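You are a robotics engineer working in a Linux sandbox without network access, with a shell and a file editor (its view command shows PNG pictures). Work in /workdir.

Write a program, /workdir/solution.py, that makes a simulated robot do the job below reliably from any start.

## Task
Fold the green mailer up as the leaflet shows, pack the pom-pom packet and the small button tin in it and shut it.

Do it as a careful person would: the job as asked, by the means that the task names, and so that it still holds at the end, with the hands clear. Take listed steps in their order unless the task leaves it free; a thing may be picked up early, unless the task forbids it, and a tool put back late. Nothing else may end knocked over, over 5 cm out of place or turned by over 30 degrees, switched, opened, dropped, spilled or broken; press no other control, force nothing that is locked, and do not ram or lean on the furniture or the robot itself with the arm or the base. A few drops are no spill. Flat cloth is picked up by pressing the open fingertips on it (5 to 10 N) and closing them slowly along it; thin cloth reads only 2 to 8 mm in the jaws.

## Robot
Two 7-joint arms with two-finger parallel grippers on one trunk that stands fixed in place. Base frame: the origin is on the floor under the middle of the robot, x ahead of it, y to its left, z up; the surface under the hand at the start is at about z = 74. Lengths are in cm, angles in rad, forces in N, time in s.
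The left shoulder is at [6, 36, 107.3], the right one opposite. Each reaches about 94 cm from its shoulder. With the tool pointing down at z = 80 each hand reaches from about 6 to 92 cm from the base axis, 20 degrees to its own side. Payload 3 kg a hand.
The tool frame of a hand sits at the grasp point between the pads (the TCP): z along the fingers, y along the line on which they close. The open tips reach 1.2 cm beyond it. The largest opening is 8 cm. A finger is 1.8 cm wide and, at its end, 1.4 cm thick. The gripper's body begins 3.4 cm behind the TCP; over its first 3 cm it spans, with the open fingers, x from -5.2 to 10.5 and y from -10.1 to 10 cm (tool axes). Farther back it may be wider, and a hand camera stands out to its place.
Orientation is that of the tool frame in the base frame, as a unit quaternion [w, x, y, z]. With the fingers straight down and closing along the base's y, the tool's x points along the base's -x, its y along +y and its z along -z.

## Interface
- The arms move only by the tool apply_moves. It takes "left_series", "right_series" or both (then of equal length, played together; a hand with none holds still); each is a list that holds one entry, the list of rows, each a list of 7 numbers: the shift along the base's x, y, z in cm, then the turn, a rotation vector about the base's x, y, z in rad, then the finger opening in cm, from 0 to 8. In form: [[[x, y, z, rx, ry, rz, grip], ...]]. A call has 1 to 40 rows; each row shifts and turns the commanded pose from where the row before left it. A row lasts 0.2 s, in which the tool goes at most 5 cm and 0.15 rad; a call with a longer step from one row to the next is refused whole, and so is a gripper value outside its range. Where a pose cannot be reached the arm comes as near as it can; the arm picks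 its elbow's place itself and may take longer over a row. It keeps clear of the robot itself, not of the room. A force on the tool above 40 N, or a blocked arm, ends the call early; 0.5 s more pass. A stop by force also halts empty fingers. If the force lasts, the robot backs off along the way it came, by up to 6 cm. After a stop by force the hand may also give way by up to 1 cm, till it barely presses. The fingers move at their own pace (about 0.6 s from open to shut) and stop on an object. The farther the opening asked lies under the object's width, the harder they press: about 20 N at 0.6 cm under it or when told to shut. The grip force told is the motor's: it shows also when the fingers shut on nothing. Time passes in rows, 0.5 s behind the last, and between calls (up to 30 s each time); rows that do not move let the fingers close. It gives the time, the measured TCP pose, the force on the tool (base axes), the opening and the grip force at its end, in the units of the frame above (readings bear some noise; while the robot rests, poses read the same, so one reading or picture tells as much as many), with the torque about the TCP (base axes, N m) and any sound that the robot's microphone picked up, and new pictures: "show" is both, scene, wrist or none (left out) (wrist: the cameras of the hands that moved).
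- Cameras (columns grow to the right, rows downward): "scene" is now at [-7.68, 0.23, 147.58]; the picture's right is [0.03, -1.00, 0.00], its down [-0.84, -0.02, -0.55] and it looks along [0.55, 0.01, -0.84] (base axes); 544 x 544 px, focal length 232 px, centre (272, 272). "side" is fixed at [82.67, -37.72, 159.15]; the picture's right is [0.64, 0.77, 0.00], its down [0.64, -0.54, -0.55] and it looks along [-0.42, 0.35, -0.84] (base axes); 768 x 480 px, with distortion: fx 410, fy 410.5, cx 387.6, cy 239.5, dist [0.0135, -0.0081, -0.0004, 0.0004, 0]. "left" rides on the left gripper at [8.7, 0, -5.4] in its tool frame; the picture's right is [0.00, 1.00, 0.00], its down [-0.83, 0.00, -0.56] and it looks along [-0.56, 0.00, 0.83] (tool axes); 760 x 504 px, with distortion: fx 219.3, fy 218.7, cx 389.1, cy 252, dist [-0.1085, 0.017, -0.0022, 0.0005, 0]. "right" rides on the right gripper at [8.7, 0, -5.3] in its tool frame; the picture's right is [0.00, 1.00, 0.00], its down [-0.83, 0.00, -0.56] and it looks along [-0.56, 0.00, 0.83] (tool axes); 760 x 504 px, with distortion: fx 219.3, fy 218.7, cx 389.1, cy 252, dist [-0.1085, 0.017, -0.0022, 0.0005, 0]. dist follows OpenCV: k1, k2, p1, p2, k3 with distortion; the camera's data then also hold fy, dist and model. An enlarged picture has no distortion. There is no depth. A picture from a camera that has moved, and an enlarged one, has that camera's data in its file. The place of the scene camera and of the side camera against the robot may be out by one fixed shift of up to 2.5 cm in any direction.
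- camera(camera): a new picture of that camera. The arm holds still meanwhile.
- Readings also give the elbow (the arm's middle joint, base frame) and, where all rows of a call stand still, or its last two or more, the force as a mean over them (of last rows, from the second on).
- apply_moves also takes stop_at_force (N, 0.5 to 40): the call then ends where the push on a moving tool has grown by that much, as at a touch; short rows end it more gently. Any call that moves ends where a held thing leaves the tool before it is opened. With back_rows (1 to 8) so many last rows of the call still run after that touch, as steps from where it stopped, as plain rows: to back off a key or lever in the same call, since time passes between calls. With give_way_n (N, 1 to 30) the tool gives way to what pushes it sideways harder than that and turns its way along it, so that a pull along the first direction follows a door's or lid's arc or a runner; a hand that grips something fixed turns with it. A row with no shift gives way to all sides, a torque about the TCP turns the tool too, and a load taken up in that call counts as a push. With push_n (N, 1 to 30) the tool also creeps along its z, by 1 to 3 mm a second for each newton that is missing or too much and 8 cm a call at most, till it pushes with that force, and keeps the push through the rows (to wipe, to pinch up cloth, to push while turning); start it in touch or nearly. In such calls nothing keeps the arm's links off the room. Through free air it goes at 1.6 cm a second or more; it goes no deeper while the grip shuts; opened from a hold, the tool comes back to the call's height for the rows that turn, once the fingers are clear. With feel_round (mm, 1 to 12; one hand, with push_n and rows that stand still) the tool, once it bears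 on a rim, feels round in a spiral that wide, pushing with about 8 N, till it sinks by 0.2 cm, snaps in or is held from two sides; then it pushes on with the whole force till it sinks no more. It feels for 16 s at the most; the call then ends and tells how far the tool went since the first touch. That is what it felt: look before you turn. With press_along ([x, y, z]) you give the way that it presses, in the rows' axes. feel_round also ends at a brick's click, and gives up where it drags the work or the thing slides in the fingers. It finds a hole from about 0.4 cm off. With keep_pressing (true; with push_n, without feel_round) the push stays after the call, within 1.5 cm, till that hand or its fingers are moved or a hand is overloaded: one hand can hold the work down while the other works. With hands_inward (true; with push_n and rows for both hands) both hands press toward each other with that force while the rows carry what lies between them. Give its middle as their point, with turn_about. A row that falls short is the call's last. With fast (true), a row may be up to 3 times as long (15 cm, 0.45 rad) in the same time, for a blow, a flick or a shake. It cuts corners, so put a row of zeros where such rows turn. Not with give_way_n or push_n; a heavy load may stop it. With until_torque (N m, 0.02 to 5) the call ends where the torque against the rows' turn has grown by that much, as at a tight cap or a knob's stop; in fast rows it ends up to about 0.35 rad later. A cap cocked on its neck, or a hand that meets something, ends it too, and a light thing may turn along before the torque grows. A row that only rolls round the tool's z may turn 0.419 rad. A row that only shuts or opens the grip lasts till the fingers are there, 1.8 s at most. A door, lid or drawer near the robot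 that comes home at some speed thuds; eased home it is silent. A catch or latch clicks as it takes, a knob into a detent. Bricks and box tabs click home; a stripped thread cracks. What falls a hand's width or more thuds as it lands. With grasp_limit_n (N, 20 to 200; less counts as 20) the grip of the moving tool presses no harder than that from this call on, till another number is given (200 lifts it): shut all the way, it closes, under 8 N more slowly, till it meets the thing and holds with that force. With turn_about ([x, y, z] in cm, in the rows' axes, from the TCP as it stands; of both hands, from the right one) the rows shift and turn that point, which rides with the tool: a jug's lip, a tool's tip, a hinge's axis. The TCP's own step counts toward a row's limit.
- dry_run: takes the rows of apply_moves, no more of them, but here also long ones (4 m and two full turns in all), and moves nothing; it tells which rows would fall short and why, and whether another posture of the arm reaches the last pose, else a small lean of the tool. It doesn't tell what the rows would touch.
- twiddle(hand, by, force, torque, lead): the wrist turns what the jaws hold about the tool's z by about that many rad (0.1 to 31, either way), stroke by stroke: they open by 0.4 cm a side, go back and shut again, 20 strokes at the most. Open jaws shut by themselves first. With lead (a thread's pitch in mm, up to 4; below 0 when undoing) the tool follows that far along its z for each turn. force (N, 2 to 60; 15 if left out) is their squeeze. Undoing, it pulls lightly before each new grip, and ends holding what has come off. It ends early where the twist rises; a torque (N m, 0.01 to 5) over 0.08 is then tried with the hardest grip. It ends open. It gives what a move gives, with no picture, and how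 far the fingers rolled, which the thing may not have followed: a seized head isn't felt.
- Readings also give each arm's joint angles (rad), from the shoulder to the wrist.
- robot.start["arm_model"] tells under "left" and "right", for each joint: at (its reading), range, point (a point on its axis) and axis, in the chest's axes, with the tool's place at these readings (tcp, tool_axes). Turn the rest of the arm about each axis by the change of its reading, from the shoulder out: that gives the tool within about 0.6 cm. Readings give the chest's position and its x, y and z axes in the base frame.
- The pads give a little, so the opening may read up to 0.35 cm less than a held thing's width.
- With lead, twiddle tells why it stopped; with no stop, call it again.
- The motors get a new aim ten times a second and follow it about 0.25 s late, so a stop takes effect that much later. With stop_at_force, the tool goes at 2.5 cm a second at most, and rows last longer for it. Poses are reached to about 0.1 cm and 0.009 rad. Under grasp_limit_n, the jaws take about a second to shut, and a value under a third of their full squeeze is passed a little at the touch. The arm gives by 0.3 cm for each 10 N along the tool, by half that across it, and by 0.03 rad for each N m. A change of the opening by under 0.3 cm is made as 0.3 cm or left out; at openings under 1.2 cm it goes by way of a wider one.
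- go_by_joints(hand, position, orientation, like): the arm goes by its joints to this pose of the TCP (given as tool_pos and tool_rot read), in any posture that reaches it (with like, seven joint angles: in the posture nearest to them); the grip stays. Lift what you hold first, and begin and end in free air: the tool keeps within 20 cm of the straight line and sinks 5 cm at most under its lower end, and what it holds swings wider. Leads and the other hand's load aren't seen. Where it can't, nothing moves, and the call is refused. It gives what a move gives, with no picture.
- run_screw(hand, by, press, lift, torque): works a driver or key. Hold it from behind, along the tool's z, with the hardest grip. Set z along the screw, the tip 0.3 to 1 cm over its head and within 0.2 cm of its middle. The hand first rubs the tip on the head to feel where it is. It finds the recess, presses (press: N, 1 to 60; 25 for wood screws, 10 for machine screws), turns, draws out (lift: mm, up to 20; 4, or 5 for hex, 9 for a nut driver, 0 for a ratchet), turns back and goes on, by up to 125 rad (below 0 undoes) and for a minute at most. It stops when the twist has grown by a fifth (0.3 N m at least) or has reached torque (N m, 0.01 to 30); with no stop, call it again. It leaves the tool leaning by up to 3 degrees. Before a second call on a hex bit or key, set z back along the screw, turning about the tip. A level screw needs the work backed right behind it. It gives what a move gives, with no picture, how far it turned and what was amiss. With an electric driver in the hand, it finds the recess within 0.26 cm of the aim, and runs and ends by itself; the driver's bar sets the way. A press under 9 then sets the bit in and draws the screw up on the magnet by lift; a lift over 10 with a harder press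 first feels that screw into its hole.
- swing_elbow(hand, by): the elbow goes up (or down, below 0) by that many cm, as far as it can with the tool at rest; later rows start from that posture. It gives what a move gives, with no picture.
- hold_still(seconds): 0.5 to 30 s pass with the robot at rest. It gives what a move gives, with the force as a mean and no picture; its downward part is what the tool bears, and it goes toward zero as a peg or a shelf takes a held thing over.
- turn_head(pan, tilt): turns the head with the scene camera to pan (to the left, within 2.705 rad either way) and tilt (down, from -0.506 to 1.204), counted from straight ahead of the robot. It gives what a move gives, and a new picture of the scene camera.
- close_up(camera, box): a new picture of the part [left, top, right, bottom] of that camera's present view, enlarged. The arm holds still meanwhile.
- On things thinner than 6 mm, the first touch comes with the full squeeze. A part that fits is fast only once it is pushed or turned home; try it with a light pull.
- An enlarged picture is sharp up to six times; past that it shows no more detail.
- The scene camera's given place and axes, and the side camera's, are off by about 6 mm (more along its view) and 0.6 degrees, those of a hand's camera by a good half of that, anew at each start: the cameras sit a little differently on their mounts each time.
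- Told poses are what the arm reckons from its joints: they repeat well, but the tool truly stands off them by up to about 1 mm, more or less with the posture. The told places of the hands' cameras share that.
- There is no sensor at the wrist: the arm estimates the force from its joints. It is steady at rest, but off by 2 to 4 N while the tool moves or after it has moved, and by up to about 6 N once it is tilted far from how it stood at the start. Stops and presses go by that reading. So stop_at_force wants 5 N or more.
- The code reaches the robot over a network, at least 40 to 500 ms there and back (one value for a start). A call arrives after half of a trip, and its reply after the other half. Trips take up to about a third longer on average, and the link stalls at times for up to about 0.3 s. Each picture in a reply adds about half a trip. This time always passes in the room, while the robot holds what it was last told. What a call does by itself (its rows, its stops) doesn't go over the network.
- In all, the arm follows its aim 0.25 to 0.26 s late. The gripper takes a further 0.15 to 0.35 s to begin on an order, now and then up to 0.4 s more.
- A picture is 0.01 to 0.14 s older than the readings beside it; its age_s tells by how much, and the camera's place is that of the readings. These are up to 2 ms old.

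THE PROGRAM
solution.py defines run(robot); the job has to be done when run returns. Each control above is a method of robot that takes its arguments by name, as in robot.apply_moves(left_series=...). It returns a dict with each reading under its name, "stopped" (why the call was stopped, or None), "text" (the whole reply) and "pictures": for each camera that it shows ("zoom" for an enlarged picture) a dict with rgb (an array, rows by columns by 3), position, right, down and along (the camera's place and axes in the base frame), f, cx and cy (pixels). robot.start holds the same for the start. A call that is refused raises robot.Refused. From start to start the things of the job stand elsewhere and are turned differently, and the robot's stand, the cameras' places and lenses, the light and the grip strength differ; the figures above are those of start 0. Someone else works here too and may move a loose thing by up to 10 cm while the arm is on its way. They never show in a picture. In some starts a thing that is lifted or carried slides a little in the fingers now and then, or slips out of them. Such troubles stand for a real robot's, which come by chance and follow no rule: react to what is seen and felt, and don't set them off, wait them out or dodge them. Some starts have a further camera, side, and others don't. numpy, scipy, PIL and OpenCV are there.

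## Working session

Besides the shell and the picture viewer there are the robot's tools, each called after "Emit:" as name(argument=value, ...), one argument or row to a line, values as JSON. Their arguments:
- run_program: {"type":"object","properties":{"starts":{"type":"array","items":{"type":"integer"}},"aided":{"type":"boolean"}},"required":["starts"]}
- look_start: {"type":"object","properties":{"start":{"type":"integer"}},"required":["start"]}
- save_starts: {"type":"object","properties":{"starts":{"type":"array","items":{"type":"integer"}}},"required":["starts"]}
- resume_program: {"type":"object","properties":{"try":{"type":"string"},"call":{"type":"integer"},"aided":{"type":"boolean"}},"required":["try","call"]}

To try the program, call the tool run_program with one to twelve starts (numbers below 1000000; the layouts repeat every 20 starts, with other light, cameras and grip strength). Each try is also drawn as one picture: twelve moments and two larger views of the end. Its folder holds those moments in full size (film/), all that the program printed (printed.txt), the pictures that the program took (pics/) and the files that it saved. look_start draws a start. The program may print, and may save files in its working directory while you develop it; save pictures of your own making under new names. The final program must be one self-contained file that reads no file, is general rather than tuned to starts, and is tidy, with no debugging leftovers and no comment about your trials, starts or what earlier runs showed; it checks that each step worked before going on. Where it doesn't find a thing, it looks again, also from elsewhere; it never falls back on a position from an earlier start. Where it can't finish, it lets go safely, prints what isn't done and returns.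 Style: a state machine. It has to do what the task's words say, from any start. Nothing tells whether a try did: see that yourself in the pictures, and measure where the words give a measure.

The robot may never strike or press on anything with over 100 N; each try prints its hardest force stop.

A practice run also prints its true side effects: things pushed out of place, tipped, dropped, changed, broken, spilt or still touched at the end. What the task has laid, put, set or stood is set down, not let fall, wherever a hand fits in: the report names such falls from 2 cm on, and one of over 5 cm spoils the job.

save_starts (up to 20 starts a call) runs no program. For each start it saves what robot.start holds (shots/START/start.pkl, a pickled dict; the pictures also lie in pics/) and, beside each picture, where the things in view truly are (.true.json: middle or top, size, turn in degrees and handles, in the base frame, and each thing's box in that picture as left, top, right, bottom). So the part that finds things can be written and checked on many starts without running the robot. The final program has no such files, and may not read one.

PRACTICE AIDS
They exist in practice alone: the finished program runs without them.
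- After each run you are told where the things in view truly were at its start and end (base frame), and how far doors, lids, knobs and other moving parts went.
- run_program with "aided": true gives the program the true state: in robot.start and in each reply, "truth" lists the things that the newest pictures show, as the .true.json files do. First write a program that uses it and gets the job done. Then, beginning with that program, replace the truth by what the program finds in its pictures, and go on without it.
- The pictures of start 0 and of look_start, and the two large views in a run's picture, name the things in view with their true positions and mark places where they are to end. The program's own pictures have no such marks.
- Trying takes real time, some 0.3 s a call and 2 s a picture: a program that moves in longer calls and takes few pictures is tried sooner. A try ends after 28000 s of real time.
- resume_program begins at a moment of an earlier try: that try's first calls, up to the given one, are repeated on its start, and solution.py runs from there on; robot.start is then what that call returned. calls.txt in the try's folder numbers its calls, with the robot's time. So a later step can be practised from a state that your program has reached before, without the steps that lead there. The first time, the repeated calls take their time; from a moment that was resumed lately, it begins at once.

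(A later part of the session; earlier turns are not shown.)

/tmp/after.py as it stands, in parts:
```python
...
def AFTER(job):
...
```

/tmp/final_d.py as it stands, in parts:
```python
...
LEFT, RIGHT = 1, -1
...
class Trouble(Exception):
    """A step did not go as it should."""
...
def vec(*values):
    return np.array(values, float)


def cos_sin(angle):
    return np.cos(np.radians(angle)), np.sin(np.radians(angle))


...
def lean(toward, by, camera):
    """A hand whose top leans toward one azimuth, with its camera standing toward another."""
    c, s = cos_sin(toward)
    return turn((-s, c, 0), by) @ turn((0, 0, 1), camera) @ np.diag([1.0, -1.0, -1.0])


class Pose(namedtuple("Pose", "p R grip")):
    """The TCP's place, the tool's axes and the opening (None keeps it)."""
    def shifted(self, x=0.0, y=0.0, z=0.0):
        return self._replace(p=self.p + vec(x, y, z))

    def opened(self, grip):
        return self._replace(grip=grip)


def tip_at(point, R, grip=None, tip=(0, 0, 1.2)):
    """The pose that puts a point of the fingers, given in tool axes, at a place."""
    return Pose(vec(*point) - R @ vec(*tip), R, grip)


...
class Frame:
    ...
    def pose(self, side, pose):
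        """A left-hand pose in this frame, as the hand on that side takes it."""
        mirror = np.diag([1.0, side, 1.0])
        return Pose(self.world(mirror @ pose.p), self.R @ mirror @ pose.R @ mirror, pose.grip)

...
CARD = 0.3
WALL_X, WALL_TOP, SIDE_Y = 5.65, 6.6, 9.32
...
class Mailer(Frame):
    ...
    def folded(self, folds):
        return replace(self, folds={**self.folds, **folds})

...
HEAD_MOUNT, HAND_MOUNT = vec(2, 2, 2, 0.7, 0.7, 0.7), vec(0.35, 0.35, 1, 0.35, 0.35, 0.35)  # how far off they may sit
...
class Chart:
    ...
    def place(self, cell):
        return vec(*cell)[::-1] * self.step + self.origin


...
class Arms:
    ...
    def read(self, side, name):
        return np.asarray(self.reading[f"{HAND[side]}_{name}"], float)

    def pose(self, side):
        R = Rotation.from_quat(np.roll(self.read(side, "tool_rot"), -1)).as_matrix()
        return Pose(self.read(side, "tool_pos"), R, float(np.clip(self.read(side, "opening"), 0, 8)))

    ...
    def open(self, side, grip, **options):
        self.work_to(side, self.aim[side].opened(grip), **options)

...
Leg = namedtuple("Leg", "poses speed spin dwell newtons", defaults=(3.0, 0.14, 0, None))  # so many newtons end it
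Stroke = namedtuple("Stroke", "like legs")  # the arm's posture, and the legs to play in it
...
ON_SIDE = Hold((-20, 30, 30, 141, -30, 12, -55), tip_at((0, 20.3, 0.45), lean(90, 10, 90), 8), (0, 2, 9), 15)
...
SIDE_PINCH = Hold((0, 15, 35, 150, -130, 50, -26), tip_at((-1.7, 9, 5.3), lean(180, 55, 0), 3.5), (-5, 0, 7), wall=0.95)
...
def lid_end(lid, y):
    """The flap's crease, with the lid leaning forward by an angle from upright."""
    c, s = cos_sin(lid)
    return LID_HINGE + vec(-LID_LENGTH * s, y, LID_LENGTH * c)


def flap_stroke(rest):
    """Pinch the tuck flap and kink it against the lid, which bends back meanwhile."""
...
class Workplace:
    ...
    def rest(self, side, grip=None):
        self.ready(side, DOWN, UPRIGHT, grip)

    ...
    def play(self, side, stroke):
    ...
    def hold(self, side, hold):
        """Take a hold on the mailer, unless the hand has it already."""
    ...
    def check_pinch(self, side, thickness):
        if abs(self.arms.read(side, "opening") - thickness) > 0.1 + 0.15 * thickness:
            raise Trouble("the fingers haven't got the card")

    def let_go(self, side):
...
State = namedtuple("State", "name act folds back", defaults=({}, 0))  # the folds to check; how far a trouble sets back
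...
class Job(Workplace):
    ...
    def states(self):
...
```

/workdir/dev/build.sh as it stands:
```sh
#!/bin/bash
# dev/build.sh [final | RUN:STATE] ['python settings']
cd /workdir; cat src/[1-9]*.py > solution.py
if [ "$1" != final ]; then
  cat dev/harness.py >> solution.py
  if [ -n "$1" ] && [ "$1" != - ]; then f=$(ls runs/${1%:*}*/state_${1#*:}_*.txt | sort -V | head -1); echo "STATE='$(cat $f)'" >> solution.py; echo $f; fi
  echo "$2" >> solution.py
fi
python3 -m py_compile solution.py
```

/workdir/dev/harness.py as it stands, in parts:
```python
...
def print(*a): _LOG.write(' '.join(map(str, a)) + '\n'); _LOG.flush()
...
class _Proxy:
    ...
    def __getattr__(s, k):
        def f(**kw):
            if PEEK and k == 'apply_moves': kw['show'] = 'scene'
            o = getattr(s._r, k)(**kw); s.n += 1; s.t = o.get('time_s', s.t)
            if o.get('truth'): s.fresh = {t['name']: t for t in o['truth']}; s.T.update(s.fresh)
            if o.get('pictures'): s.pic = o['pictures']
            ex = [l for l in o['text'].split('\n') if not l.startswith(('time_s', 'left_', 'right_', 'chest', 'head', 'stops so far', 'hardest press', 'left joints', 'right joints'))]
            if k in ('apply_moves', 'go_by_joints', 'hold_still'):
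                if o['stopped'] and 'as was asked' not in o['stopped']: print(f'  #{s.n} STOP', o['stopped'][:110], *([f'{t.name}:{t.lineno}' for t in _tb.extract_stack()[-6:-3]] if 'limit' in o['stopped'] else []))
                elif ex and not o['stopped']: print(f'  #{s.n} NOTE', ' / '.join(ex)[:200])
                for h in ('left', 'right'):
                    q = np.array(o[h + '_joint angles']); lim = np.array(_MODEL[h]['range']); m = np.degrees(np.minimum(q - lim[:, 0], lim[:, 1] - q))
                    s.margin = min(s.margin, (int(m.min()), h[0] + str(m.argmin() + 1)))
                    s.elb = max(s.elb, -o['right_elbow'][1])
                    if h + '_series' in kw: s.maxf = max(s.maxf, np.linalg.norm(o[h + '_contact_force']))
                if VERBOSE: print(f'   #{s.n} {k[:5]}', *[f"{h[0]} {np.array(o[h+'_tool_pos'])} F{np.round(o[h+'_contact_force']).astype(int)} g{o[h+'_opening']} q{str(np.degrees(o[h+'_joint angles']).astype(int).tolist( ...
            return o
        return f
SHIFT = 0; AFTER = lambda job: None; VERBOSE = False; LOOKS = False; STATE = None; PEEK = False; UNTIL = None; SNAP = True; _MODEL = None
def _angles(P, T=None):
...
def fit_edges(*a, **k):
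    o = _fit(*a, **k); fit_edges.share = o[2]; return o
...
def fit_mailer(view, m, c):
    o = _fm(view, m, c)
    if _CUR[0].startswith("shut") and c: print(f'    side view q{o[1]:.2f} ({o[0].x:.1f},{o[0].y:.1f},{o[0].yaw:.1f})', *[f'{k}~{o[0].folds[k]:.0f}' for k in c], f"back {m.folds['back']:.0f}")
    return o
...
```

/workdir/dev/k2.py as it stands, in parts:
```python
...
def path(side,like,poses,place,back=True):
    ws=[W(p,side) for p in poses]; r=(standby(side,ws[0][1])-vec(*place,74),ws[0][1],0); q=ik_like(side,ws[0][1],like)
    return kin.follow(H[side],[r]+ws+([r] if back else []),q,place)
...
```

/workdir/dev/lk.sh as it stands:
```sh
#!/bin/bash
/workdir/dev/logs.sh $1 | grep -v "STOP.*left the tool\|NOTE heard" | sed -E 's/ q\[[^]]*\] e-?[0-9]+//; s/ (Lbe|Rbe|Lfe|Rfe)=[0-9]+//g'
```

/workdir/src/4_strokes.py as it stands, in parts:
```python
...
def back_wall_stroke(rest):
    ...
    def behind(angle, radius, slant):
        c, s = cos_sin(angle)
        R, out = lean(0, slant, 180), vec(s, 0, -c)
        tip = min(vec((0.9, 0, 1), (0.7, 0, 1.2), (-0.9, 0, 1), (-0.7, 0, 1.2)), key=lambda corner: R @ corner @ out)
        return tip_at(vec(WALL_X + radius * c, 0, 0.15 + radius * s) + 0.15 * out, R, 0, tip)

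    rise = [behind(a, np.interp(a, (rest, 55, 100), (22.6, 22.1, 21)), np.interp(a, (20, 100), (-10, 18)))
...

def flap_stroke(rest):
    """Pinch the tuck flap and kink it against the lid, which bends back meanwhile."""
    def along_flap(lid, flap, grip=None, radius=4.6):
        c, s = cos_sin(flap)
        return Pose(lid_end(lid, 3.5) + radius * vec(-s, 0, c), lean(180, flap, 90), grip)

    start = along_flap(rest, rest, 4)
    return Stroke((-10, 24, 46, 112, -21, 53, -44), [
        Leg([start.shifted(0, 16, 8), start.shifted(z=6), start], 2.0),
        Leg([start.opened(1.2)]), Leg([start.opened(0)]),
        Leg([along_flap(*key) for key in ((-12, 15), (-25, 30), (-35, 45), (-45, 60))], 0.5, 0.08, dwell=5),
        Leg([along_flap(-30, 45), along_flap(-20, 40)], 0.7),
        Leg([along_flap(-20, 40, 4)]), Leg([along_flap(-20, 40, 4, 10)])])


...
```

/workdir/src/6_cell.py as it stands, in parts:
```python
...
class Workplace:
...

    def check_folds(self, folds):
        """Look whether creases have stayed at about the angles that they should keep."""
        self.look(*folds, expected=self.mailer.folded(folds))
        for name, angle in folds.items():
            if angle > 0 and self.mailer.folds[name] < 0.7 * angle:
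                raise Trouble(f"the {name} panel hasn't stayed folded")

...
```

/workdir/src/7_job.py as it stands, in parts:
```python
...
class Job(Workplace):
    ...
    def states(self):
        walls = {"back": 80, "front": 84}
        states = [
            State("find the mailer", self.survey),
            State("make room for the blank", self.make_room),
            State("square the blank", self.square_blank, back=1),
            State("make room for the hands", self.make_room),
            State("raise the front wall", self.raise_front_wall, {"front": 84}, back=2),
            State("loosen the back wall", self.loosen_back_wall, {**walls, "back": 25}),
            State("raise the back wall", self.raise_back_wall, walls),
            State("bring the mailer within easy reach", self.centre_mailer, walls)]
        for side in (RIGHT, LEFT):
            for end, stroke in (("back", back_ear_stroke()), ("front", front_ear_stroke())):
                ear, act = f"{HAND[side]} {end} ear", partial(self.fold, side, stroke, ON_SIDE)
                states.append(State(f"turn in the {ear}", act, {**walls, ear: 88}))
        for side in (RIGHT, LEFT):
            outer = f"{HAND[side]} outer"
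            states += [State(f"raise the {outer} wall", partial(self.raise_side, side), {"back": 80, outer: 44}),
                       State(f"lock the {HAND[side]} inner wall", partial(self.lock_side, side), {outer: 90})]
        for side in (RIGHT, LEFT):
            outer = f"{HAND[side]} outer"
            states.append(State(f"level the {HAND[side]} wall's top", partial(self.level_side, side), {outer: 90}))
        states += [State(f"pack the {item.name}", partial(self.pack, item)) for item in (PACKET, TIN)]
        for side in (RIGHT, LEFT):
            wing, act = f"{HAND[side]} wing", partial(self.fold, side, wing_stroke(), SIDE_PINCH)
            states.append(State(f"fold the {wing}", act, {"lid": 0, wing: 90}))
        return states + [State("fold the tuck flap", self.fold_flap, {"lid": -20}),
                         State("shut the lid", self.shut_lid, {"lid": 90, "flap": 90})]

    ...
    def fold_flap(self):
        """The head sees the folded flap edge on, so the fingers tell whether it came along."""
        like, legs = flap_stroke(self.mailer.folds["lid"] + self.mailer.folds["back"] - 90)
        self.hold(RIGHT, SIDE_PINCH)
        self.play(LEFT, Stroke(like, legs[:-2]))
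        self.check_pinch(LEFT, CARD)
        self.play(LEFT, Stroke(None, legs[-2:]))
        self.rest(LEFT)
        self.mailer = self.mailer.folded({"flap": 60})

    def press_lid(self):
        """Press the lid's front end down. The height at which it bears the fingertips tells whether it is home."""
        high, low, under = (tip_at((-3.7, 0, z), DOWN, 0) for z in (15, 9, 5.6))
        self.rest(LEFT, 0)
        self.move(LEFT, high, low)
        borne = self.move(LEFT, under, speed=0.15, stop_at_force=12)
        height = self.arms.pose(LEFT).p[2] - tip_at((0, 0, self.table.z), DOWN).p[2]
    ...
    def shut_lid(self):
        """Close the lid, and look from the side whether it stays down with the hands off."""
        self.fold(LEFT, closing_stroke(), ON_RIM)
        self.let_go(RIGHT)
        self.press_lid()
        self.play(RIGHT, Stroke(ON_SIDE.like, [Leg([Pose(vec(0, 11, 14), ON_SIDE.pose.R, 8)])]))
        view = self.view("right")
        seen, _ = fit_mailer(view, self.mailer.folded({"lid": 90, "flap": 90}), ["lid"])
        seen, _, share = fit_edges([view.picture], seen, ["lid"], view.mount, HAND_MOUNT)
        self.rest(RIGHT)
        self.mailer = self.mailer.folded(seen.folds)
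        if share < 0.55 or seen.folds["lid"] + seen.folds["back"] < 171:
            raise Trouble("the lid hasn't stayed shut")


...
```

View /tmp/s.png

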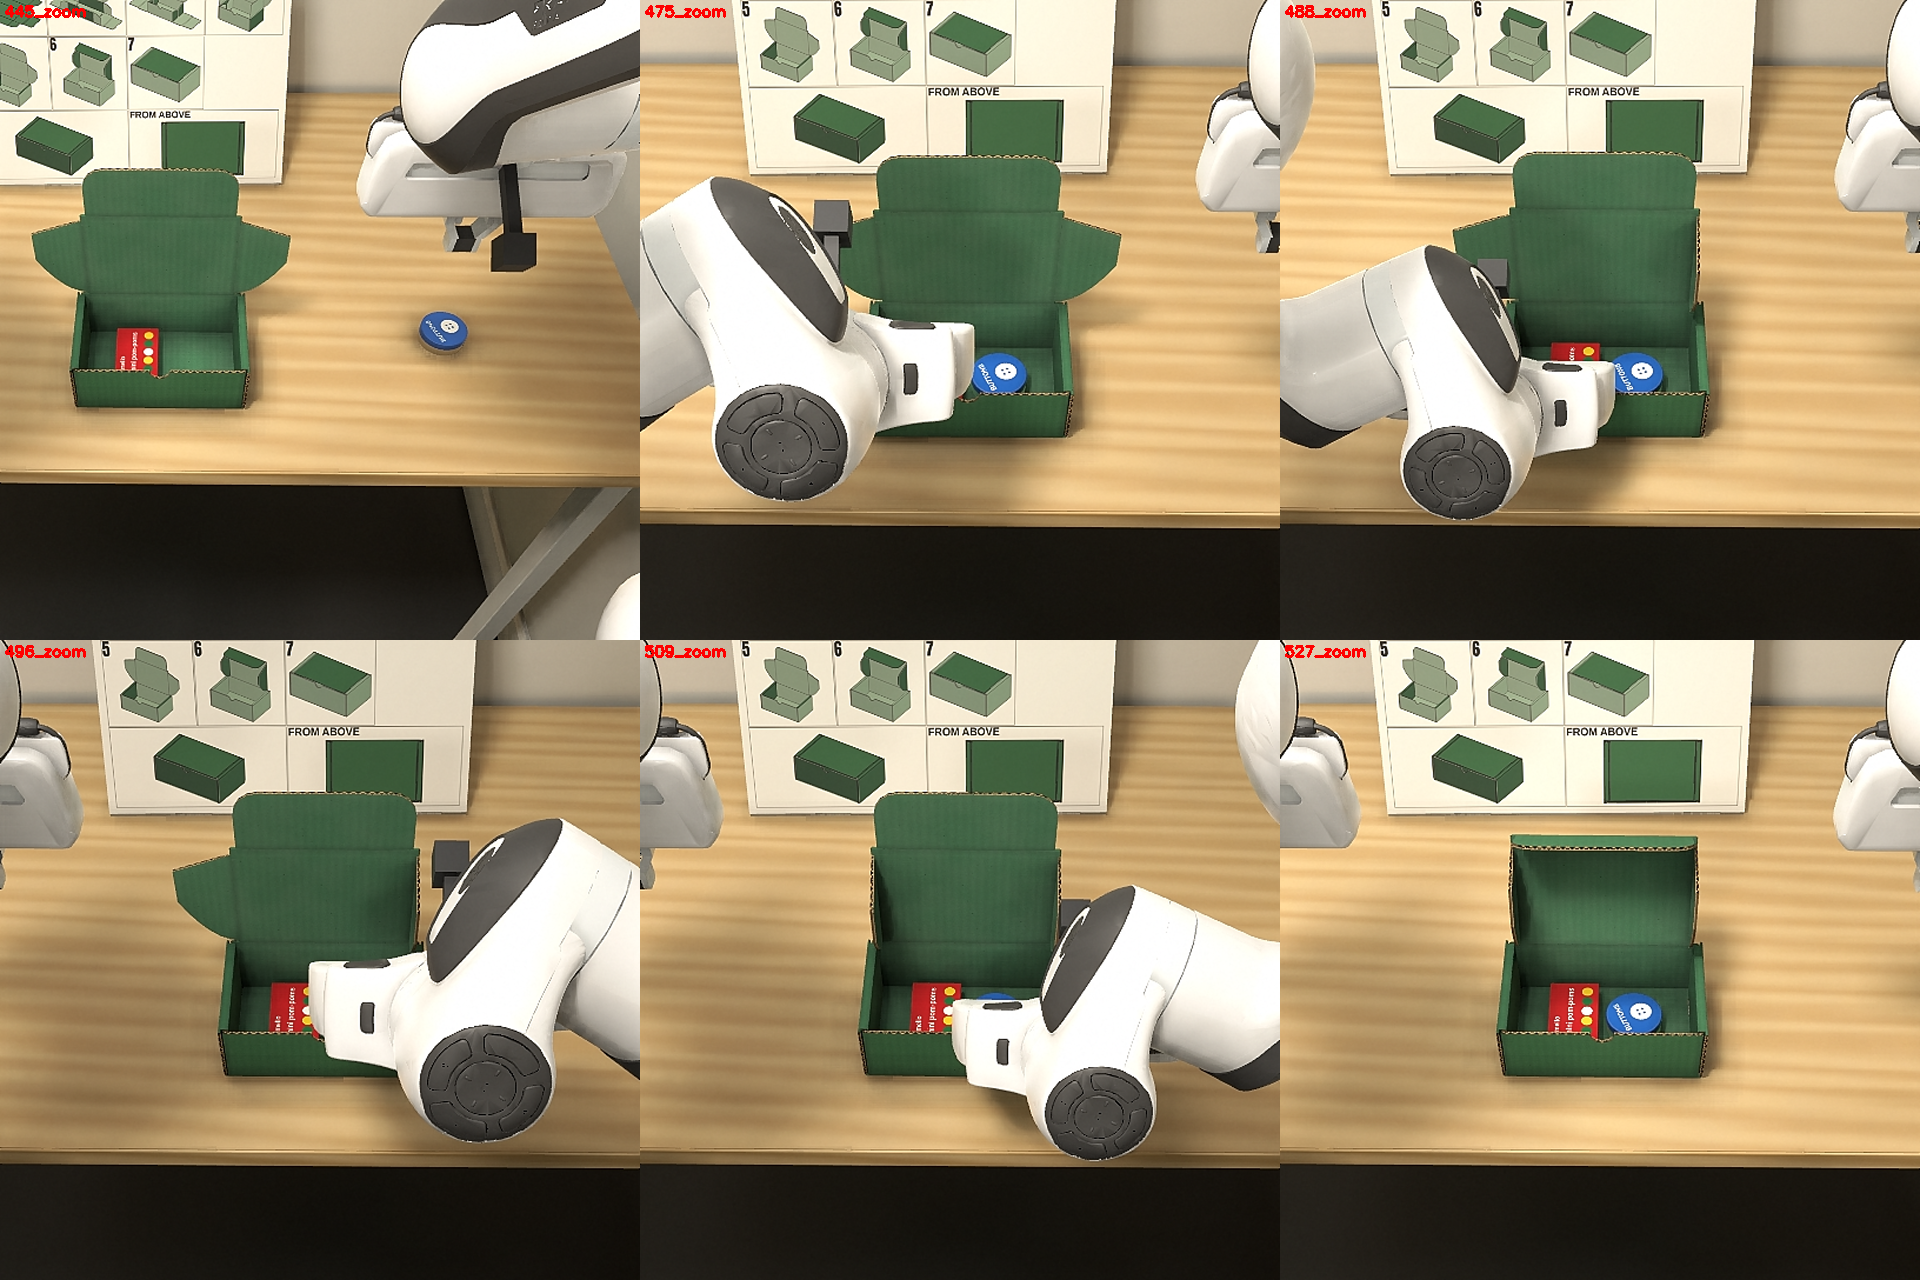

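Emit:
resume_program(
  try="103_start165",
  call=460,
  aided=true,
)

```text
start 165: the program ran to its end; ended at 1012 s after 15 calls; force stops 0; side effects: kit mailer right side is still touched; kit mailer right inner is still touched; picture: runs/110_start165/film.png
truly, at the start (base frame, cm): green mailer middle [50.7, 2.2, 74.1], turned -99.0 degrees; pom-pom packet middle [71.7, 39.4, 74.9], turned -65.0 degrees; green mailer inside top [51.0, 2.1, 74.3], turned -99.0 degrees; small button tin middle [50.3, -29.6, 74.9], turned 24.0 degrees; holder rod middle [55.1, 65.2, 77.1], turned 89.0 degrees; holder rod middle [60.3, 65.2, 77.1], turned 89.0 degrees; green mailer right back ear middle [57.4, -10.6, 74.1], turned to 0.0 degrees (shut 90.0, open 0.0); green mailer right wall top middle [48.1, -13.6, 74.1], turned to 0.0 degrees (shut 90.0, open 0.0); green mailer right outer wall middle [48.6, -10.2, 74.1], turned to -0.0 degrees (shut 90.0, open 0.0); green mailer right inner wall middle [47.5, -17.0, 74.1], turned to 0.0 degrees (shut 90.0, open 0.0); rod rest middle [60.5, 62.5, 75.5], turned -90.0 degrees; locking pin middle [66.3, 68.7, 76.6], turned -90.0 degrees; green mailer right lid wing middle [66.2, -11.0, 74.1], turned to 0.0 degrees (shut 90.0, open 0.0); green mailer right front ear middle [40.3, -7.8, 74.1], turned to -0.0 degrees (shut 90.0, open 0.0); end board middle [60.5, 55.3, 79.1], turned -90.0 degrees; green mailer back wall middle [59.4, 0.8, 74.1], turned to -0.0 degrees (shut 90.0, open 0.0)
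truly, at the end (base frame, cm): green mailer middle [52.6, -0.2, 74.2], turned -90.0 degrees; pom-pom packet middle [52.7, 2.7, 75.3], turned 0.0 degrees; green mailer inside top [53.0, -0.2, 74.3], turned -90.0 degrees; small button tin middle [53.0, -3.2, 75.3], turned 23.0 degrees; green mailer right wall top middle [52.6, -9.3, 80.5], turned to 87.2 degrees (shut 90.0, open 0.0); green mailer right front ear middle [49.4, -9.2, 77.2], turned to 89.5 degrees (shut 90.0, open 0.0); green mailer right inner wall middle [52.6, -8.9, 77.4], turned to 93.2 degrees (shut 90.0, open 0.0); green mailer right outer wall middle [52.6, -9.6, 77.3], turned to 89.6 degrees (shut 90.0, open 0.0); green mailer tuck flap middle [58.8, -0.3, 92.5], turned to 74.4 degrees (shut 90.0, open 0.0); green mailer right back ear middle [55.7, -9.3, 77.1], turned to 89.5 degrees (shut 90.0, open 0.0); green mailer lid middle [59.7, -0.3, 85.7], turned to -17.2 degrees (shut 90.0, open 0.0); green mailer left lid wing middle [57.5, 7.9, 86.4], turned to 91.9 degrees (shut 90.0, open 0.0); green mailer right lid wing middle [57.4, -8.4, 86.4], turned to 90.8 degrees (shut 90.0, open 0.0); green mailer front wall middle [46.9, -0.2, 77.3], turned to 89.9 degrees (shut 90.0, open 0.0); green mailer back wall middle [58.2, -0.3, 77.3], turned to 90.9 degrees (shut 90.0, open 0.0); green mailer left wall top middle [52.6, 8.8, 80.4], turned to 91.3 degrees (shut 90.0, open 0.0)
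truly, parts that move: green mailer right back ear turns from 90 (shut) to 0 (open) degrees: 0 at the start, -41.9 to 158 on the way, 89.5 at the end; green mailer right wall top turns from 90 (shut) to 0 (open) degrees: 0 at the start, -0.2 to 99.1 on the way, 87.2 at the end; green mailer right outer wall turns from 90 (shut) to 0 (open) degrees: -0 at the start, -0.2 to 90.4 on the way, 89.6 at the end; green mailer right inner wall turns from 90 (shut) to 0 (open) degrees: 0 at the start, 0 to 110.6 on the way, 93.2 at the end; green mailer right lid wing turns from 90 (shut) to 0 (open) degrees: 0 at the start, -0.2 to 155.3 on the way, 90.8 at the end; green mailer right front ear turns from 90 (shut) to 0 (open) degrees: -0 at the start, -41.5 to 135.9 on the way, 89.5 at the end; green mailer back wall turns from 90 (shut) to 0 (open) degrees: -0 at the start, -0 to 151.8 on the way, 90.9 at the end; green mailer left inner wall turns from 90 (shut) to 0 (open) degrees: 0 at the start, 0 to 110.4 on the way, 87.9 at the end
-26.3048451305523 Mailer(x=np.float64(52.910201221631425), y=np.float64(-0.2999999999999998), z=np.float64(74.04228970002517), yaw=0, folds={})
pinch 0.0 17.9 [-1.7  3.5 -0.5] -0.7 1.0 [-3.5 -4.9  5.8] None
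key 0.0 17.9 [ 0.6  1.1 -0.6] 3.9 1.0 [-3.5 -3.5  3.5] None
key 0.0 17.1 [-2.7  4.3 18.1] 2.4 3.0 [-3.4 -5.   1.9] None
key 0.0 17.4 [-0.5 -0.6  7. ] -14.5 82.0 [-3.4 -1.2  2.1] None
key 0.0 17.6 [ 6.2 -1.9 14.8] -35.0 116.2 [-3.4 -1.   2. ] None
dwell 0.0 17.8 [ 5.4 -2.  12.5] -35.0 128.2 [-3.5 -0.9  1.9] None
key 0.0 18.3 [-0.3 -0.9 -1.7] -19.5 81.1 [-3.4 -1.3  2.1] None
key 0.0 17.7 [ 0.   0.6 -2.7] -17.2 74.4 [-3.5 -0.9  3.6] None
```

```bash
cd /workdir; grep -h "^21 \[" runs/0[7-9]*/log.txt runs/1*/log.txt | sed -E 's/.*(lid=[-0-9]+)? back=/back=/' | head -0; grep -hE "fold the left wing" runs/0[6-9]*/log.txt runs/1*/log.txt | grep "err(" | python3 -c "
import sys,re
for l in sys.stdin:
    g=lambda k:(re.search(k+r'=(-?\d+)',l) or [0,'0'])[1]
    print((g('lid'),g('back'),re.findall(r'~(-?\d+)',l)[:1]),end=' ')
"; cat src/[1-2]*.py > /tmp/v.py; cat >> /tmp/v.py <<'E'
import json
from PIL import Image
def load(p):
    j=json.load(open(p+'.json')); j['rgb']=np.array(Image.open(p+'.png').convert('RGB')); return j
E
python3 - <<'E'
import sys; sys.path.insert(0,'/tmp')
from v import *
print(json.load(open('/workdir/runs/103_start165/pics/509_zoom.json')))
E
ls runs/*/snaps.pkl | wc -l
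```

```text
('0', '88', []) ('0', '88', []) ('0', '89', []) ('0', '89', []) ('0', '89', []) ('0', '89', []) ('0', '89', ['2']) ('0', '89', ['1']) ('0', '89', ['2']) ('0', '89', ['2']) ('0', '89', ['2']) ('0', '89', ['2']) ('0', '89', ['2']) ('0', '89', ['1']) ('0', '89', ['2']) ('0', '89', ['2']) ('0', '89', ['2']) ('0', '89', ['2']) ('0', '89', ['2']) ('0', '89', ['1']) ('0', '89', ['2']) ('0', '89', ['1']) ('0', '89', ['1']) ('0', '89', ['1']) ('0', '89', ['2']) ('0', '89', ['1']) ('0', '89', ['2']) ('0', '89', ['2']) ('0', '89', ['1']) ('0', '89', ['-1']) ('0', '89', ['2']) ('0', '89', ['2']) ('0', '89', ['1']) ('0', '89', ['1']) ('0', '89', ['2']) ('0', '89', ['1']) ('0', '89', ['2']) ('0', '89', ['1']) ('0', '89', ['2']) ('0', '89', ['2']) ('0', '89', ['2']) ('0', '89', ['1']) ('0', '89', ['1']) {'position': [-7.51, 0.01, 147.73], 'right': [0.0018, -1.0, 0.0], 'down': [-0.8258, -0.0015, -0.5639], 'along': [0.5639, 0.001, -0.8258], 'f': 806.4, 'cx': 281.6, 'cy': 409.6, 'age_s': 0.055}
82
```

```bash
cd /workdir; python3 - <<'E'
import sys; sys.path.insert(0,'/workdir/dev'); from sub import sub
sub(4,'''        return tip_at(vec(WALL_X + radius * c, 0, 0.15 + radius * s) + 0.15 * out, R, 0, tip)
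''','''        clear_of_other_arm = np.interp(radius, (6, 17), (1.5, 4))
        return tip_at(vec(WALL_X + radius * c, clear_of_other_arm, 0.15 + radius * s) + 0.15 * out, R, 0, tip)
''')
sub(4,'''def flap_stroke(rest):
    """Pinch the tuck flap and kink it against the lid, which bends back meanwhile."""
    def along_flap(lid, flap, grip=None, radius=4.6):
        c, s = cos_sin(flap)
        return Pose(lid_end(lid, 3.5) + radius * vec(-s, 0, c), lean(180, flap, 90), grip)

    start = along_flap(rest, rest, 4)
    return Stroke((-10, 24, 46, 112, -21, 53, -44), [
        Leg([start.shifted(0, 16, 8), start.shifted(z=6), start], 2.0),
        Leg([start.opened(1.2)]), Leg([start.opened(0)]),
        Leg([along_flap(*key) for key in ((-12, 15), (-25, 30), (-35, 45), (-45, 60))], 0.5, 0.08, dwell=5),
        Leg([along_flap(-30, 45), along_flap(-20, 40)], 0.7),
        Leg([along_flap(-20, 40, 4)]), Leg([along_flap(-20, 40, 4, 10)])])
''','''def flap_strokes(lid, flap):
    """Pinch the tuck flap where it stands; kink it against the lid, which bends back meanwhile; let it go."""
    def along_flap(lid, slant, grip=None, radius=4.6):
        c, s = cos_sin(slant)
        return Pose(lid_end(lid, 3.5) + radius * vec(-s, 0, c), lean(180, slant, 90), grip)

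    start, above = (along_flap(lid, lid + flap, 7, radius) for radius in (4.6, 10.6))
    keys = [key for key in ((-12, 15), (-25, 30), (-35, 45), (-45, 60)) if key[1] - key[0] > flap]
    pinch = [Leg([above.shifted(0, 16, 2), above, start], 2.0), Leg([start.opened(1.2)]), Leg([start.opened(0)])]
    kink = [Leg([along_flap(*key) for key in keys], 0.5, 0.08, dwell=5),
            Leg([along_flap(-30, 45), along_flap(-20, 40)], 0.7)]
    release = [Leg([along_flap(-20, 40, 4)]), Leg([along_flap(-20, 40, 4, 10)])]
    return Stroke((-10, 24, 46, 112, -21, 53, -44), pinch), Stroke(None, kink), Stroke(None, release)
''')
sub(7,'''            states.append(State(f"fold the {wing}", act, {"lid": 0, wing: 90}))
        return states + [State("fold the tuck flap", self.fold_flap, {"lid": -20}),
''','''            states.append(State(f"fold the {wing}", act, {wing: 90}))
        return states + [State("fold the tuck flap", self.fold_flap, {"lid": -17}),
''')
sub(7,'''        """The head sees the folded flap edge on, so the fingers tell whether it came along."""
        like, legs = flap_stroke(self.mailer.folds["lid"] + self.mailer.folds["back"] - 90)
        self.hold(RIGHT, SIDE_PINCH)
        self.play(LEFT, Stroke(like, legs[:-2]))
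        self.check_pinch(LEFT, CARD)
        self.play(LEFT, Stroke(None, legs[-2:]))
        self.rest(LEFT)
        self.mailer = self.mailer.folded({"flap": 60})
''','''        """The head sees the folded flap edge on, so the fingers tell whether it came along."""
        if self.troubles["fold the tuck flap"]:
            self.look_from_side((4, 15, 32), {"lid": -8, "flap": 30})
        lid, flap = (self.mailer.folds.get(name, 0) for name in ("lid", "flap"))
        if flap > 50 and lid + flap > 35 and lid < -8:
            return
        pinch, kink, release = flap_strokes(lid, flap)
        self.hold(RIGHT, SIDE_PINCH)
        for stroke in (pinch, kink):
            self.play(LEFT, stroke)
            self.check_pinch(LEFT, CARD)
        self.play(LEFT, release)
        self.rest(LEFT)
        self.mailer = self.mailer.folded({"flap": 60})
''')
sub(7,'''        self.play(RIGHT, Stroke(ON_SIDE.like, [Leg([Pose(vec(0, 11, 14), ON_SIDE.pose.R, 8)])]))
        view = self.view("right")
        seen, _ = fit_mailer(view, self.mailer.folded({"lid": 90, "flap": 90}), ["lid"])
        seen, _, share = fit_edges([view.picture], seen, ["lid"], view.mount, HAND_MOUNT)
        self.rest(RIGHT)
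        self.mailer = self.mailer.folded(seen.folds)
        if share < 0.55 or seen.folds["lid"] + seen.folds["back"] < 171:
            raise Trouble("the lid hasn't stayed shut")
''','''        self.mailer = self.mailer.folded({"flap": 90})
        self.look_from_side((0, 11, 14), {"lid": 90})
        if self.mailer.folds["lid"] + self.mailer.folds["back"] < 171:
            raise Trouble("the lid hasn't stayed shut")
''')
sub(6,'''    def check_folds(self, folds):
''','''    def look_from_side(self, place, folds):
        """Find creases that the head sees badly, by the right hand's camera with that hand at a place."""
        self.let_go(RIGHT)
        self.play(RIGHT, Stroke(ON_SIDE.like, [Leg([Pose(vec(*place), ON_SIDE.pose.R, 8)])]))
        view = self.view("right")
        self.rest(RIGHT)
        seen, _ = fit_mailer(view, self.mailer.folded(folds), folds)
        seen, _, share = fit_edges([view.picture], seen, folds, view.mount, HAND_MOUNT)
        if share < 0.55:
            raise Trouble("the mailer isn't seen from the side as it should look")
        self.mailer = self.mailer.folded(seen.folds)

    def check_folds(self, folds):
''')
s=open('dev/harness.py').read()
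s=s.replace("""            if PEEK and k == 'apply_moves': kw['show'] = 'scene'
""","""            if PEEK and k == 'apply_moves': kw['show'] = 'scene'
            if MARGIN and k == 'apply_moves' and ('left_series' in kw) != ('right_series' in kw):
                key = 'left_series' if 'left_series' in kw else 'right_series'; rows = [list(r) for r in kw[key][0]]
                if len(rows) > 3:
                    rows[0][1] += MARGIN * (-1 if key[0] == 'l' else 1); t = s._r.dry_run(**{key: [rows]})['text']; s.n += 1
                    if 'other arm' in t: print(f'  #{s.n} MARGIN', [l for l in t.split('\\n') if 'other arm' in l][0][:150], *[f'{t.name}:{t.lineno}' for t in _tb.extract_stack()[-7:-4]])
""").replace("SHIFT = 0; AFTER","MARGIN = 0; SHIFT = 0; AFTER").replace('if _CUR[0].startswith("shut") and c:','if _CUR[0].startswith(("shut","fold the tuck")) and c:')
open('dev/harness.py','w').write(s)
E
dev/build.sh - 'MARGIN=2.0'
```

```text
(no output)
```

Emit:
run_program(
  starts=[165,172,73],
  aided=true,
)

```text
start 165: the program ran to its end; ended at 1156 s after 688 calls; force stops 0; side effects: none; picture: runs/111_start165/film.png
truly, at the start (base frame, cm): green mailer middle [50.7, 2.2, 74.1], turned -99.0 degrees; pom-pom packet middle [71.7, 39.4, 74.9], turned -65.0 degrees; green mailer inside top [51.0, 2.1, 74.3], turned -99.0 degrees; small button tin middle [50.3, -29.6, 74.9], turned 24.0 degrees; holder rod middle [55.1, 65.2, 77.1], turned 89.0 degrees; holder rod middle [60.3, 65.2, 77.1], turned 89.0 degrees; green mailer right back ear middle [57.4, -10.6, 74.1], turned to 0.0 degrees (shut 90.0, open 0.0); green mailer right wall top middle [48.1, -13.6, 74.1], turned to 0.0 degrees (shut 90.0, open 0.0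); green mailer right outer wall middle [48.6, -10.2, 74.1], turned to -0.0 degrees (shut 90.0, open 0.0); green mailer right inner wall middle [47.5, -17.0, 74.1], turned to 0.0 degrees (shut 90.0, open 0.0); rod rest middle [60.5, 62.5, 75.5], turned -90.0 degrees; locking pin middle [66.3, 68.7, 76.6], turned -90.0 degrees; green mailer right lid wing middle [66.2, -11.0, 74.1], turned to 0.0 degrees (shut 90.0, open 0.0); green mailer right front ear middle [40.3, -7.8, 74.1], turned to -0.0 degrees (shut 90.0, open 0.0); end board middle [60.5, 55.3, 79.1], turned -90.0 degrees; green mailer back wall middle [59.4, 0.8, 74.1], turned to -0.0 degrees (shut 90.0, open 0.0)
truly, at the end (base frame, cm): green mailer middle [52.2, -0.2, 74.1], turned -88.0 degrees; pom-pom packet middle [52.1, 2.8, 75.2], turned 1.0 degrees; green mailer inside top [52.6, -0.2, 74.3], turned -88.0 degrees; small button tin middle [52.6, -3.1, 75.2], turned 25.0 degrees; green mailer right wall top middle [52.5, -9.2, 80.5], turned to 86.9 degrees (shut 90.0, open 0.0); green mailer left wall top middle [52.0, 8.8, 80.5], turned to 89.4 degrees (shut 90.0, open 0.0); green mailer right front ear middle [49.3, -9.3, 77.2], turned to 89.5 degrees (shut 90.0, open 0.0); green mailer right outer wall middle [52.5, -9.6, 77.3], turned to 89.6 degrees (shut 90.0, open 0.0); green mailer left outer wall middle [51.9, 9.1, 77.3], turned to 89.6 degrees (shut 90.0, open 0.0); green mailer left front ear middle [48.8, 8.7, 77.2], turned to 89.5 degrees (shut 90.0, open 0.0); green mailer right lid wing middle [52.6, -8.3, 77.9], turned to 91.9 degrees (shut 90.0, open 0.0); green mailer right inner wall middle [52.5, -8.8, 77.4], turned to 92.4 degrees (shut 90.0, open 0.0); green mailer left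 lid wing middle [52.1, 8.0, 77.9], turned to 90.7 degrees (shut 90.0, open 0.0); green mailer left inner wall middle [52.0, 8.4, 77.4], turned to 90.0 degrees (shut 90.0, open 0.0); green mailer right back ear middle [55.6, -9.1, 77.1], turned to 89.5 degrees (shut 90.0, open 0.0); green mailer left back ear middle [55.0, 8.9, 77.1], turned to 89.5 degrees (shut 90.0, open 0.0)
truly, parts that move: green mailer right back ear turns from 90 (shut) to 0 (open) degrees: 0 at the start, -39.8 to 159 on the way, 89.5 at the end; green mailer right wall top turns from 90 (shut) to 0 (open) degrees: 0 at the start, -0.1 to 99.1 on the way, 86.9 at the end; green mailer right outer wall turns from 90 (shut) to 0 (open) degrees: -0 at the start, -0.1 to 90.4 on the way, 89.6 at the end; green mailer right inner wall turns from 90 (shut) to 0 (open) degrees: 0 at the start, 0 to 109.2 on the way, 92.4 at the end; green mailer right lid wing turns from 90 (shut) to 0 (open) degrees: 0 at the start, 0 to 157.1 on the way, 91.9 at the end; green mailer right front ear turns from 90 (shut) to 0 (open) degrees: -0 at the start, -44.2 to 138.6 on the way, 89.5 at the end; green mailer back wall turns from 90 (shut) to 0 (open) degrees: -0 at the start, -0 to 151.2 on the way, 90.9 at the end; green mailer left inner wall turns from 90 (shut) to 0 (open) degrees: 0 at the start, 0 to 107 on the way, 90 at the end

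start 172: the program ran to its end; ended at 1149 s after 778 calls; force stops 0; side effects: none; picture: runs/111_start172/film.png
truly, at the start (base frame, cm): green mailer middle [35.2, 4.0, 74.1], turned -106.0 degrees; pom-pom packet middle [42.8, 40.3, 74.9], turned -169.0 degrees; green mailer inside top [35.6, 3.9, 74.3], turned -106.0 degrees; small button tin middle [31.2, -28.9, 74.9], turned -120.0 degrees; green mailer right lid wing middle [49.2, -10.8, 74.1], turned to 0.0 degrees (shut 90.0, open 0.0); green mailer tuck flap middle [60.0, -2.9, 74.1], turned to -0.0 degrees (shut 90.0, open 0.0); green mailer lid middle [52.0, -0.7, 74.1], turned to -0.0 degrees (shut 90.0, open 0.0); green mailer right back ear middle [40.5, -9.4, 74.1], turned to 0.0 degrees (shut 90.0, open 0.0); green mailer back wall middle [43.7, 1.6, 74.1], turned to -0.0 degrees (shut 90.0, open 0.0); green mailer left lid wing middle [54.9, 9.4, 74.1], turned to 0.0 degrees (shut 90.0, open 0.0); end board middle [45.5, 55.3, 79.1], turned -90.0 degrees; green mailer right outer wall middle [31.8, -8.0, 74.1], turned to -0.0 degrees (shut 90.0, open 0.0); green mailer right wall top middle [30.9, -11.4, 74.1], turned to 0.0 degrees (shut 90.0, open 0.0); green mailer left back ear middle [46.7, 12.7, 74.1], turned to 0.0 degrees (shut 90.0, open 0.0); mailer leaflet middle [79.6, 10.0, 87.3], turned -85.0 degrees; green mailer right inner wall middle [30.0, -14.7, 74.1], turned to 0.0 degrees (shut 90.0, open 0.0)
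truly, at the end (base frame, cm): green mailer middle [52.5, 0.1, 74.1], turned -85.0 degrees; pom-pom packet middle [52.3, 3.0, 75.2], turned -175.0 degrees; green mailer inside top [52.9, 0.2, 74.3], turned -85.0 degrees; small button tin middle [53.3, -2.8, 75.2], turned -108.0 degrees; green mailer left wall top middle [51.7, 9.1, 80.4], turned to 91.3 degrees (shut 90.0, open 0.0); green mailer right wall top middle [53.2, -8.9, 80.5], turned to 89.2 degrees (shut 90.0, open 0.0); green mailer left outer wall middle [51.7, 9.5, 77.3], turned to 89.6 degrees (shut 90.0, open 0.0); green mailer right front ear middle [50.0, -9.1, 77.2], turned to 89.5 degrees (shut 90.0, open 0.0); green mailer left front ear middle [48.6, 8.9, 77.2], turned to 89.5 degrees (shut 90.0, open 0.0); green mailer left lid wing middle [51.9, 8.2, 77.9], turned to 91.9 degrees (shut 90.0, open 0.0); green mailer right outer wall middle [53.2, -9.2, 77.3], turned to 89.6 degrees (shut 90.0, open 0.0); green mailer left inner wall middle [51.8, 8.7, 77.3], turned to 88.1 degrees (shut 90.0, open 0.0); green mailer left back ear middle [54.8, 9.4, 77.1], turned to 89.5 degrees (shut 90.0, open 0.0); green mailer right lid wing middle [53.2, -7.9, 77.9], turned to 92.0 degrees (shut 90.0, open 0.0); green mailer right inner wall middle [53.2, -8.5, 77.4], turned to 90.1 degrees (shut 90.0, open 0.0); green mailer right back ear middle [56.3, -8.6, 77.1], turned to 89.5 degrees (shut 90.0, open 0.0)
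truly, parts that move: green mailer right lid wing turns from 90 (shut) to 0 (open) degrees: 0 at the start, 0 to 157.8 on the way, 92 at the end; green mailer tuck flap turns from 90 (shut) to 0 (open) degrees: -0 at the start, -0 to 116.1 on the way, 88.1 at the end; green mailer lid turns from 90 (shut) to 0 (open) degrees: -0 at the start, -39.9 to 91.5 on the way, 91.5 at the end; green mailer right back ear turns from 90 (shut) to 0 (open) degrees: 0 at the start, -51.8 to 162.1 on the way, 89.5 at the end; green mailer back wall turns from 90 (shut) to 0 (open) degrees: -0 at the start, -0 to 154.4 on the way, 90.9 at the end; green mailer left lid wing turns from 90 (shut) to 0 (open) degrees: 0 at the start, -2.4 to 157.3 on the way, 91.9 at the end; green mailer right outer wall turns from 90 (shut) to 0 (open) degrees: -0 at the start, -0.3 to 90.4 on the way, 89.6 at the end; green mailer right wall top turns from 90 (shut) to 0 (open) degrees: 0 at the start, -0.1 to 99.3 on the way, 89.2 at the end

start 73: the program ran to its end; ended at 1207 s after 855 calls; force stops 0; side effects: none; picture: runs/111_start73/film.png
truly, at the start (base frame, cm): green mailer middle [41.0, 3.8, 74.1], turned -109.0 degrees; pom-pom packet middle [35.8, 29.3, 74.9], turned 108.0 degrees; green mailer inside top [41.4, 3.7, 74.3], turned -109.0 degrees; small button tin middle [37.2, -32.4, 74.9], turned -41.0 degrees; green mailer right lid wing middle [54.0, -11.9, 74.1], turned to 0.0 degrees (shut 90.0, open 0.0); green mailer right back ear middle [45.4, -9.9, 74.1], turned to 0.0 degrees (shut 90.0, open 0.0); green mailer left inner wall middle [47.4, 22.1, 74.1], turned to 0.0 degrees (shut 90.0, open 0.0); green mailer left back ear middle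 [53.0, 11.8, 74.1], turned to 0.0 degrees (shut 90.0, open 0.0); green mailer left wall top middle [46.3, 18.9, 74.1], turned to 0.0 degrees (shut 90.0, open 0.0); green mailer left lid wing middle [61.0, 8.0, 74.1], turned to 0.0 degrees (shut 90.0, open 0.0); green mailer lid middle [57.5, -2.0, 74.1], turned to -0.0 degrees (shut 90.0, open 0.0); green mailer left outer wall middle [45.1, 15.6, 74.1], turned to -0.0 degrees (shut 90.0, open 0.0); green mailer tuck flap middle [65.3, -4.7, 74.1], turned to -0.0 degrees (shut 90.0, open 0.0); green mailer right wall top middle [35.7, -11.3, 74.1], turned to 0.0 degrees (shut 90.0, open 0.0); green mailer back wall middle [49.3, 0.9, 74.1], turned to -0.0 degrees (shut 90.0, open 0.0); green mailer right outer wall middle [36.9, -8.0, 74.1], turned to -0.0 degrees (shut 90.0, open 0.0)
truly, at the end (base frame, cm): green mailer middle [51.8, 0.3, 74.1], turned -91.0 degrees; pom-pom packet middle [52.0, 3.0, 75.2], turned 179.0 degrees; green mailer inside top [52.2, 0.3, 74.3], turned -91.0 degrees; small button tin middle [52.2, -2.7, 75.2], turned -44.0 degrees; green mailer left wall top middle [52.0, 9.3, 80.4], turned to 91.1 degrees (shut 90.0, open 0.0); green mailer right wall top middle [51.5, -8.7, 80.4], turned to 91.6 degrees (shut 90.0, open 0.0); green mailer left front ear middle [48.8, 9.4, 77.2], turned to 89.5 degrees (shut 90.0, open 0.0); green mailer left outer wall middle [52.0, 9.7, 77.3], turned to 89.6 degrees (shut 90.0, open 0.0); green mailer left lid wing middle [52.1, 8.4, 77.9], turned to 93.5 degrees (shut 90.0, open 0.0); green mailer left inner wall middle [52.0, 8.9, 77.3], turned to 88.3 degrees (shut 90.0, open 0.0); green mailer right outer wall middle [51.5, -9.0, 77.3], turned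 to 89.6 degrees (shut 90.0, open 0.0); green mailer right front ear middle [48.4, -8.6, 77.2], turned to 89.5 degrees (shut 90.0, open 0.0); green mailer right lid wing middle [51.7, -7.8, 77.9], turned to 92.1 degrees (shut 90.0, open 0.0); green mailer right inner wall middle [51.5, -8.3, 77.3], turned to 87.8 degrees (shut 90.0, open 0.0); green mailer left back ear middle [55.1, 9.2, 77.1], turned to 89.5 degrees (shut 90.0, open 0.0); green mailer right back ear middle [54.6, -8.8, 77.1], turned to 89.5 degrees (shut 90.0, open 0.0)
truly, parts that move: green mailer right lid wing turns from 90 (shut) to 0 (open) degrees: 0 at the start, 0 to 158 on the way, 92.1 at the end; green mailer right back ear turns from 90 (shut) to 0 (open) degrees: 0 at the start, -41.6 to 158.6 on the way, 89.5 at the end; green mailer left inner wall turns from 90 (shut) to 0 (open) degrees: 0 at the start, 0 to 111.2 on the way, 88.3 at the end; green mailer left back ear turns from 90 (shut) to 0 (open) degrees: 0 at the start, -41.6 to 152.9 on the way, 89.5 at the end; green mailer left wall top turns from 90 (shut) to 0 (open) degrees: 0 at the start, -0.1 to 99.6 on the way, 91.1 at the end; green mailer left lid wing turns from 90 (shut) to 0 (open) degrees: 0 at the start, -2.9 to 160 on the way, 93.5 at the end; green mailer lid turns from 90 (shut) to 0 (open) degrees: -0 at the start, -40 to 91.5 on the way, 91.5 at the end; green mailer left outer wall turns from 90 (shut) to 0 (open) degrees: -0 at the start, -0.6 to 90.4 on the way, 89.6 at the end
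```

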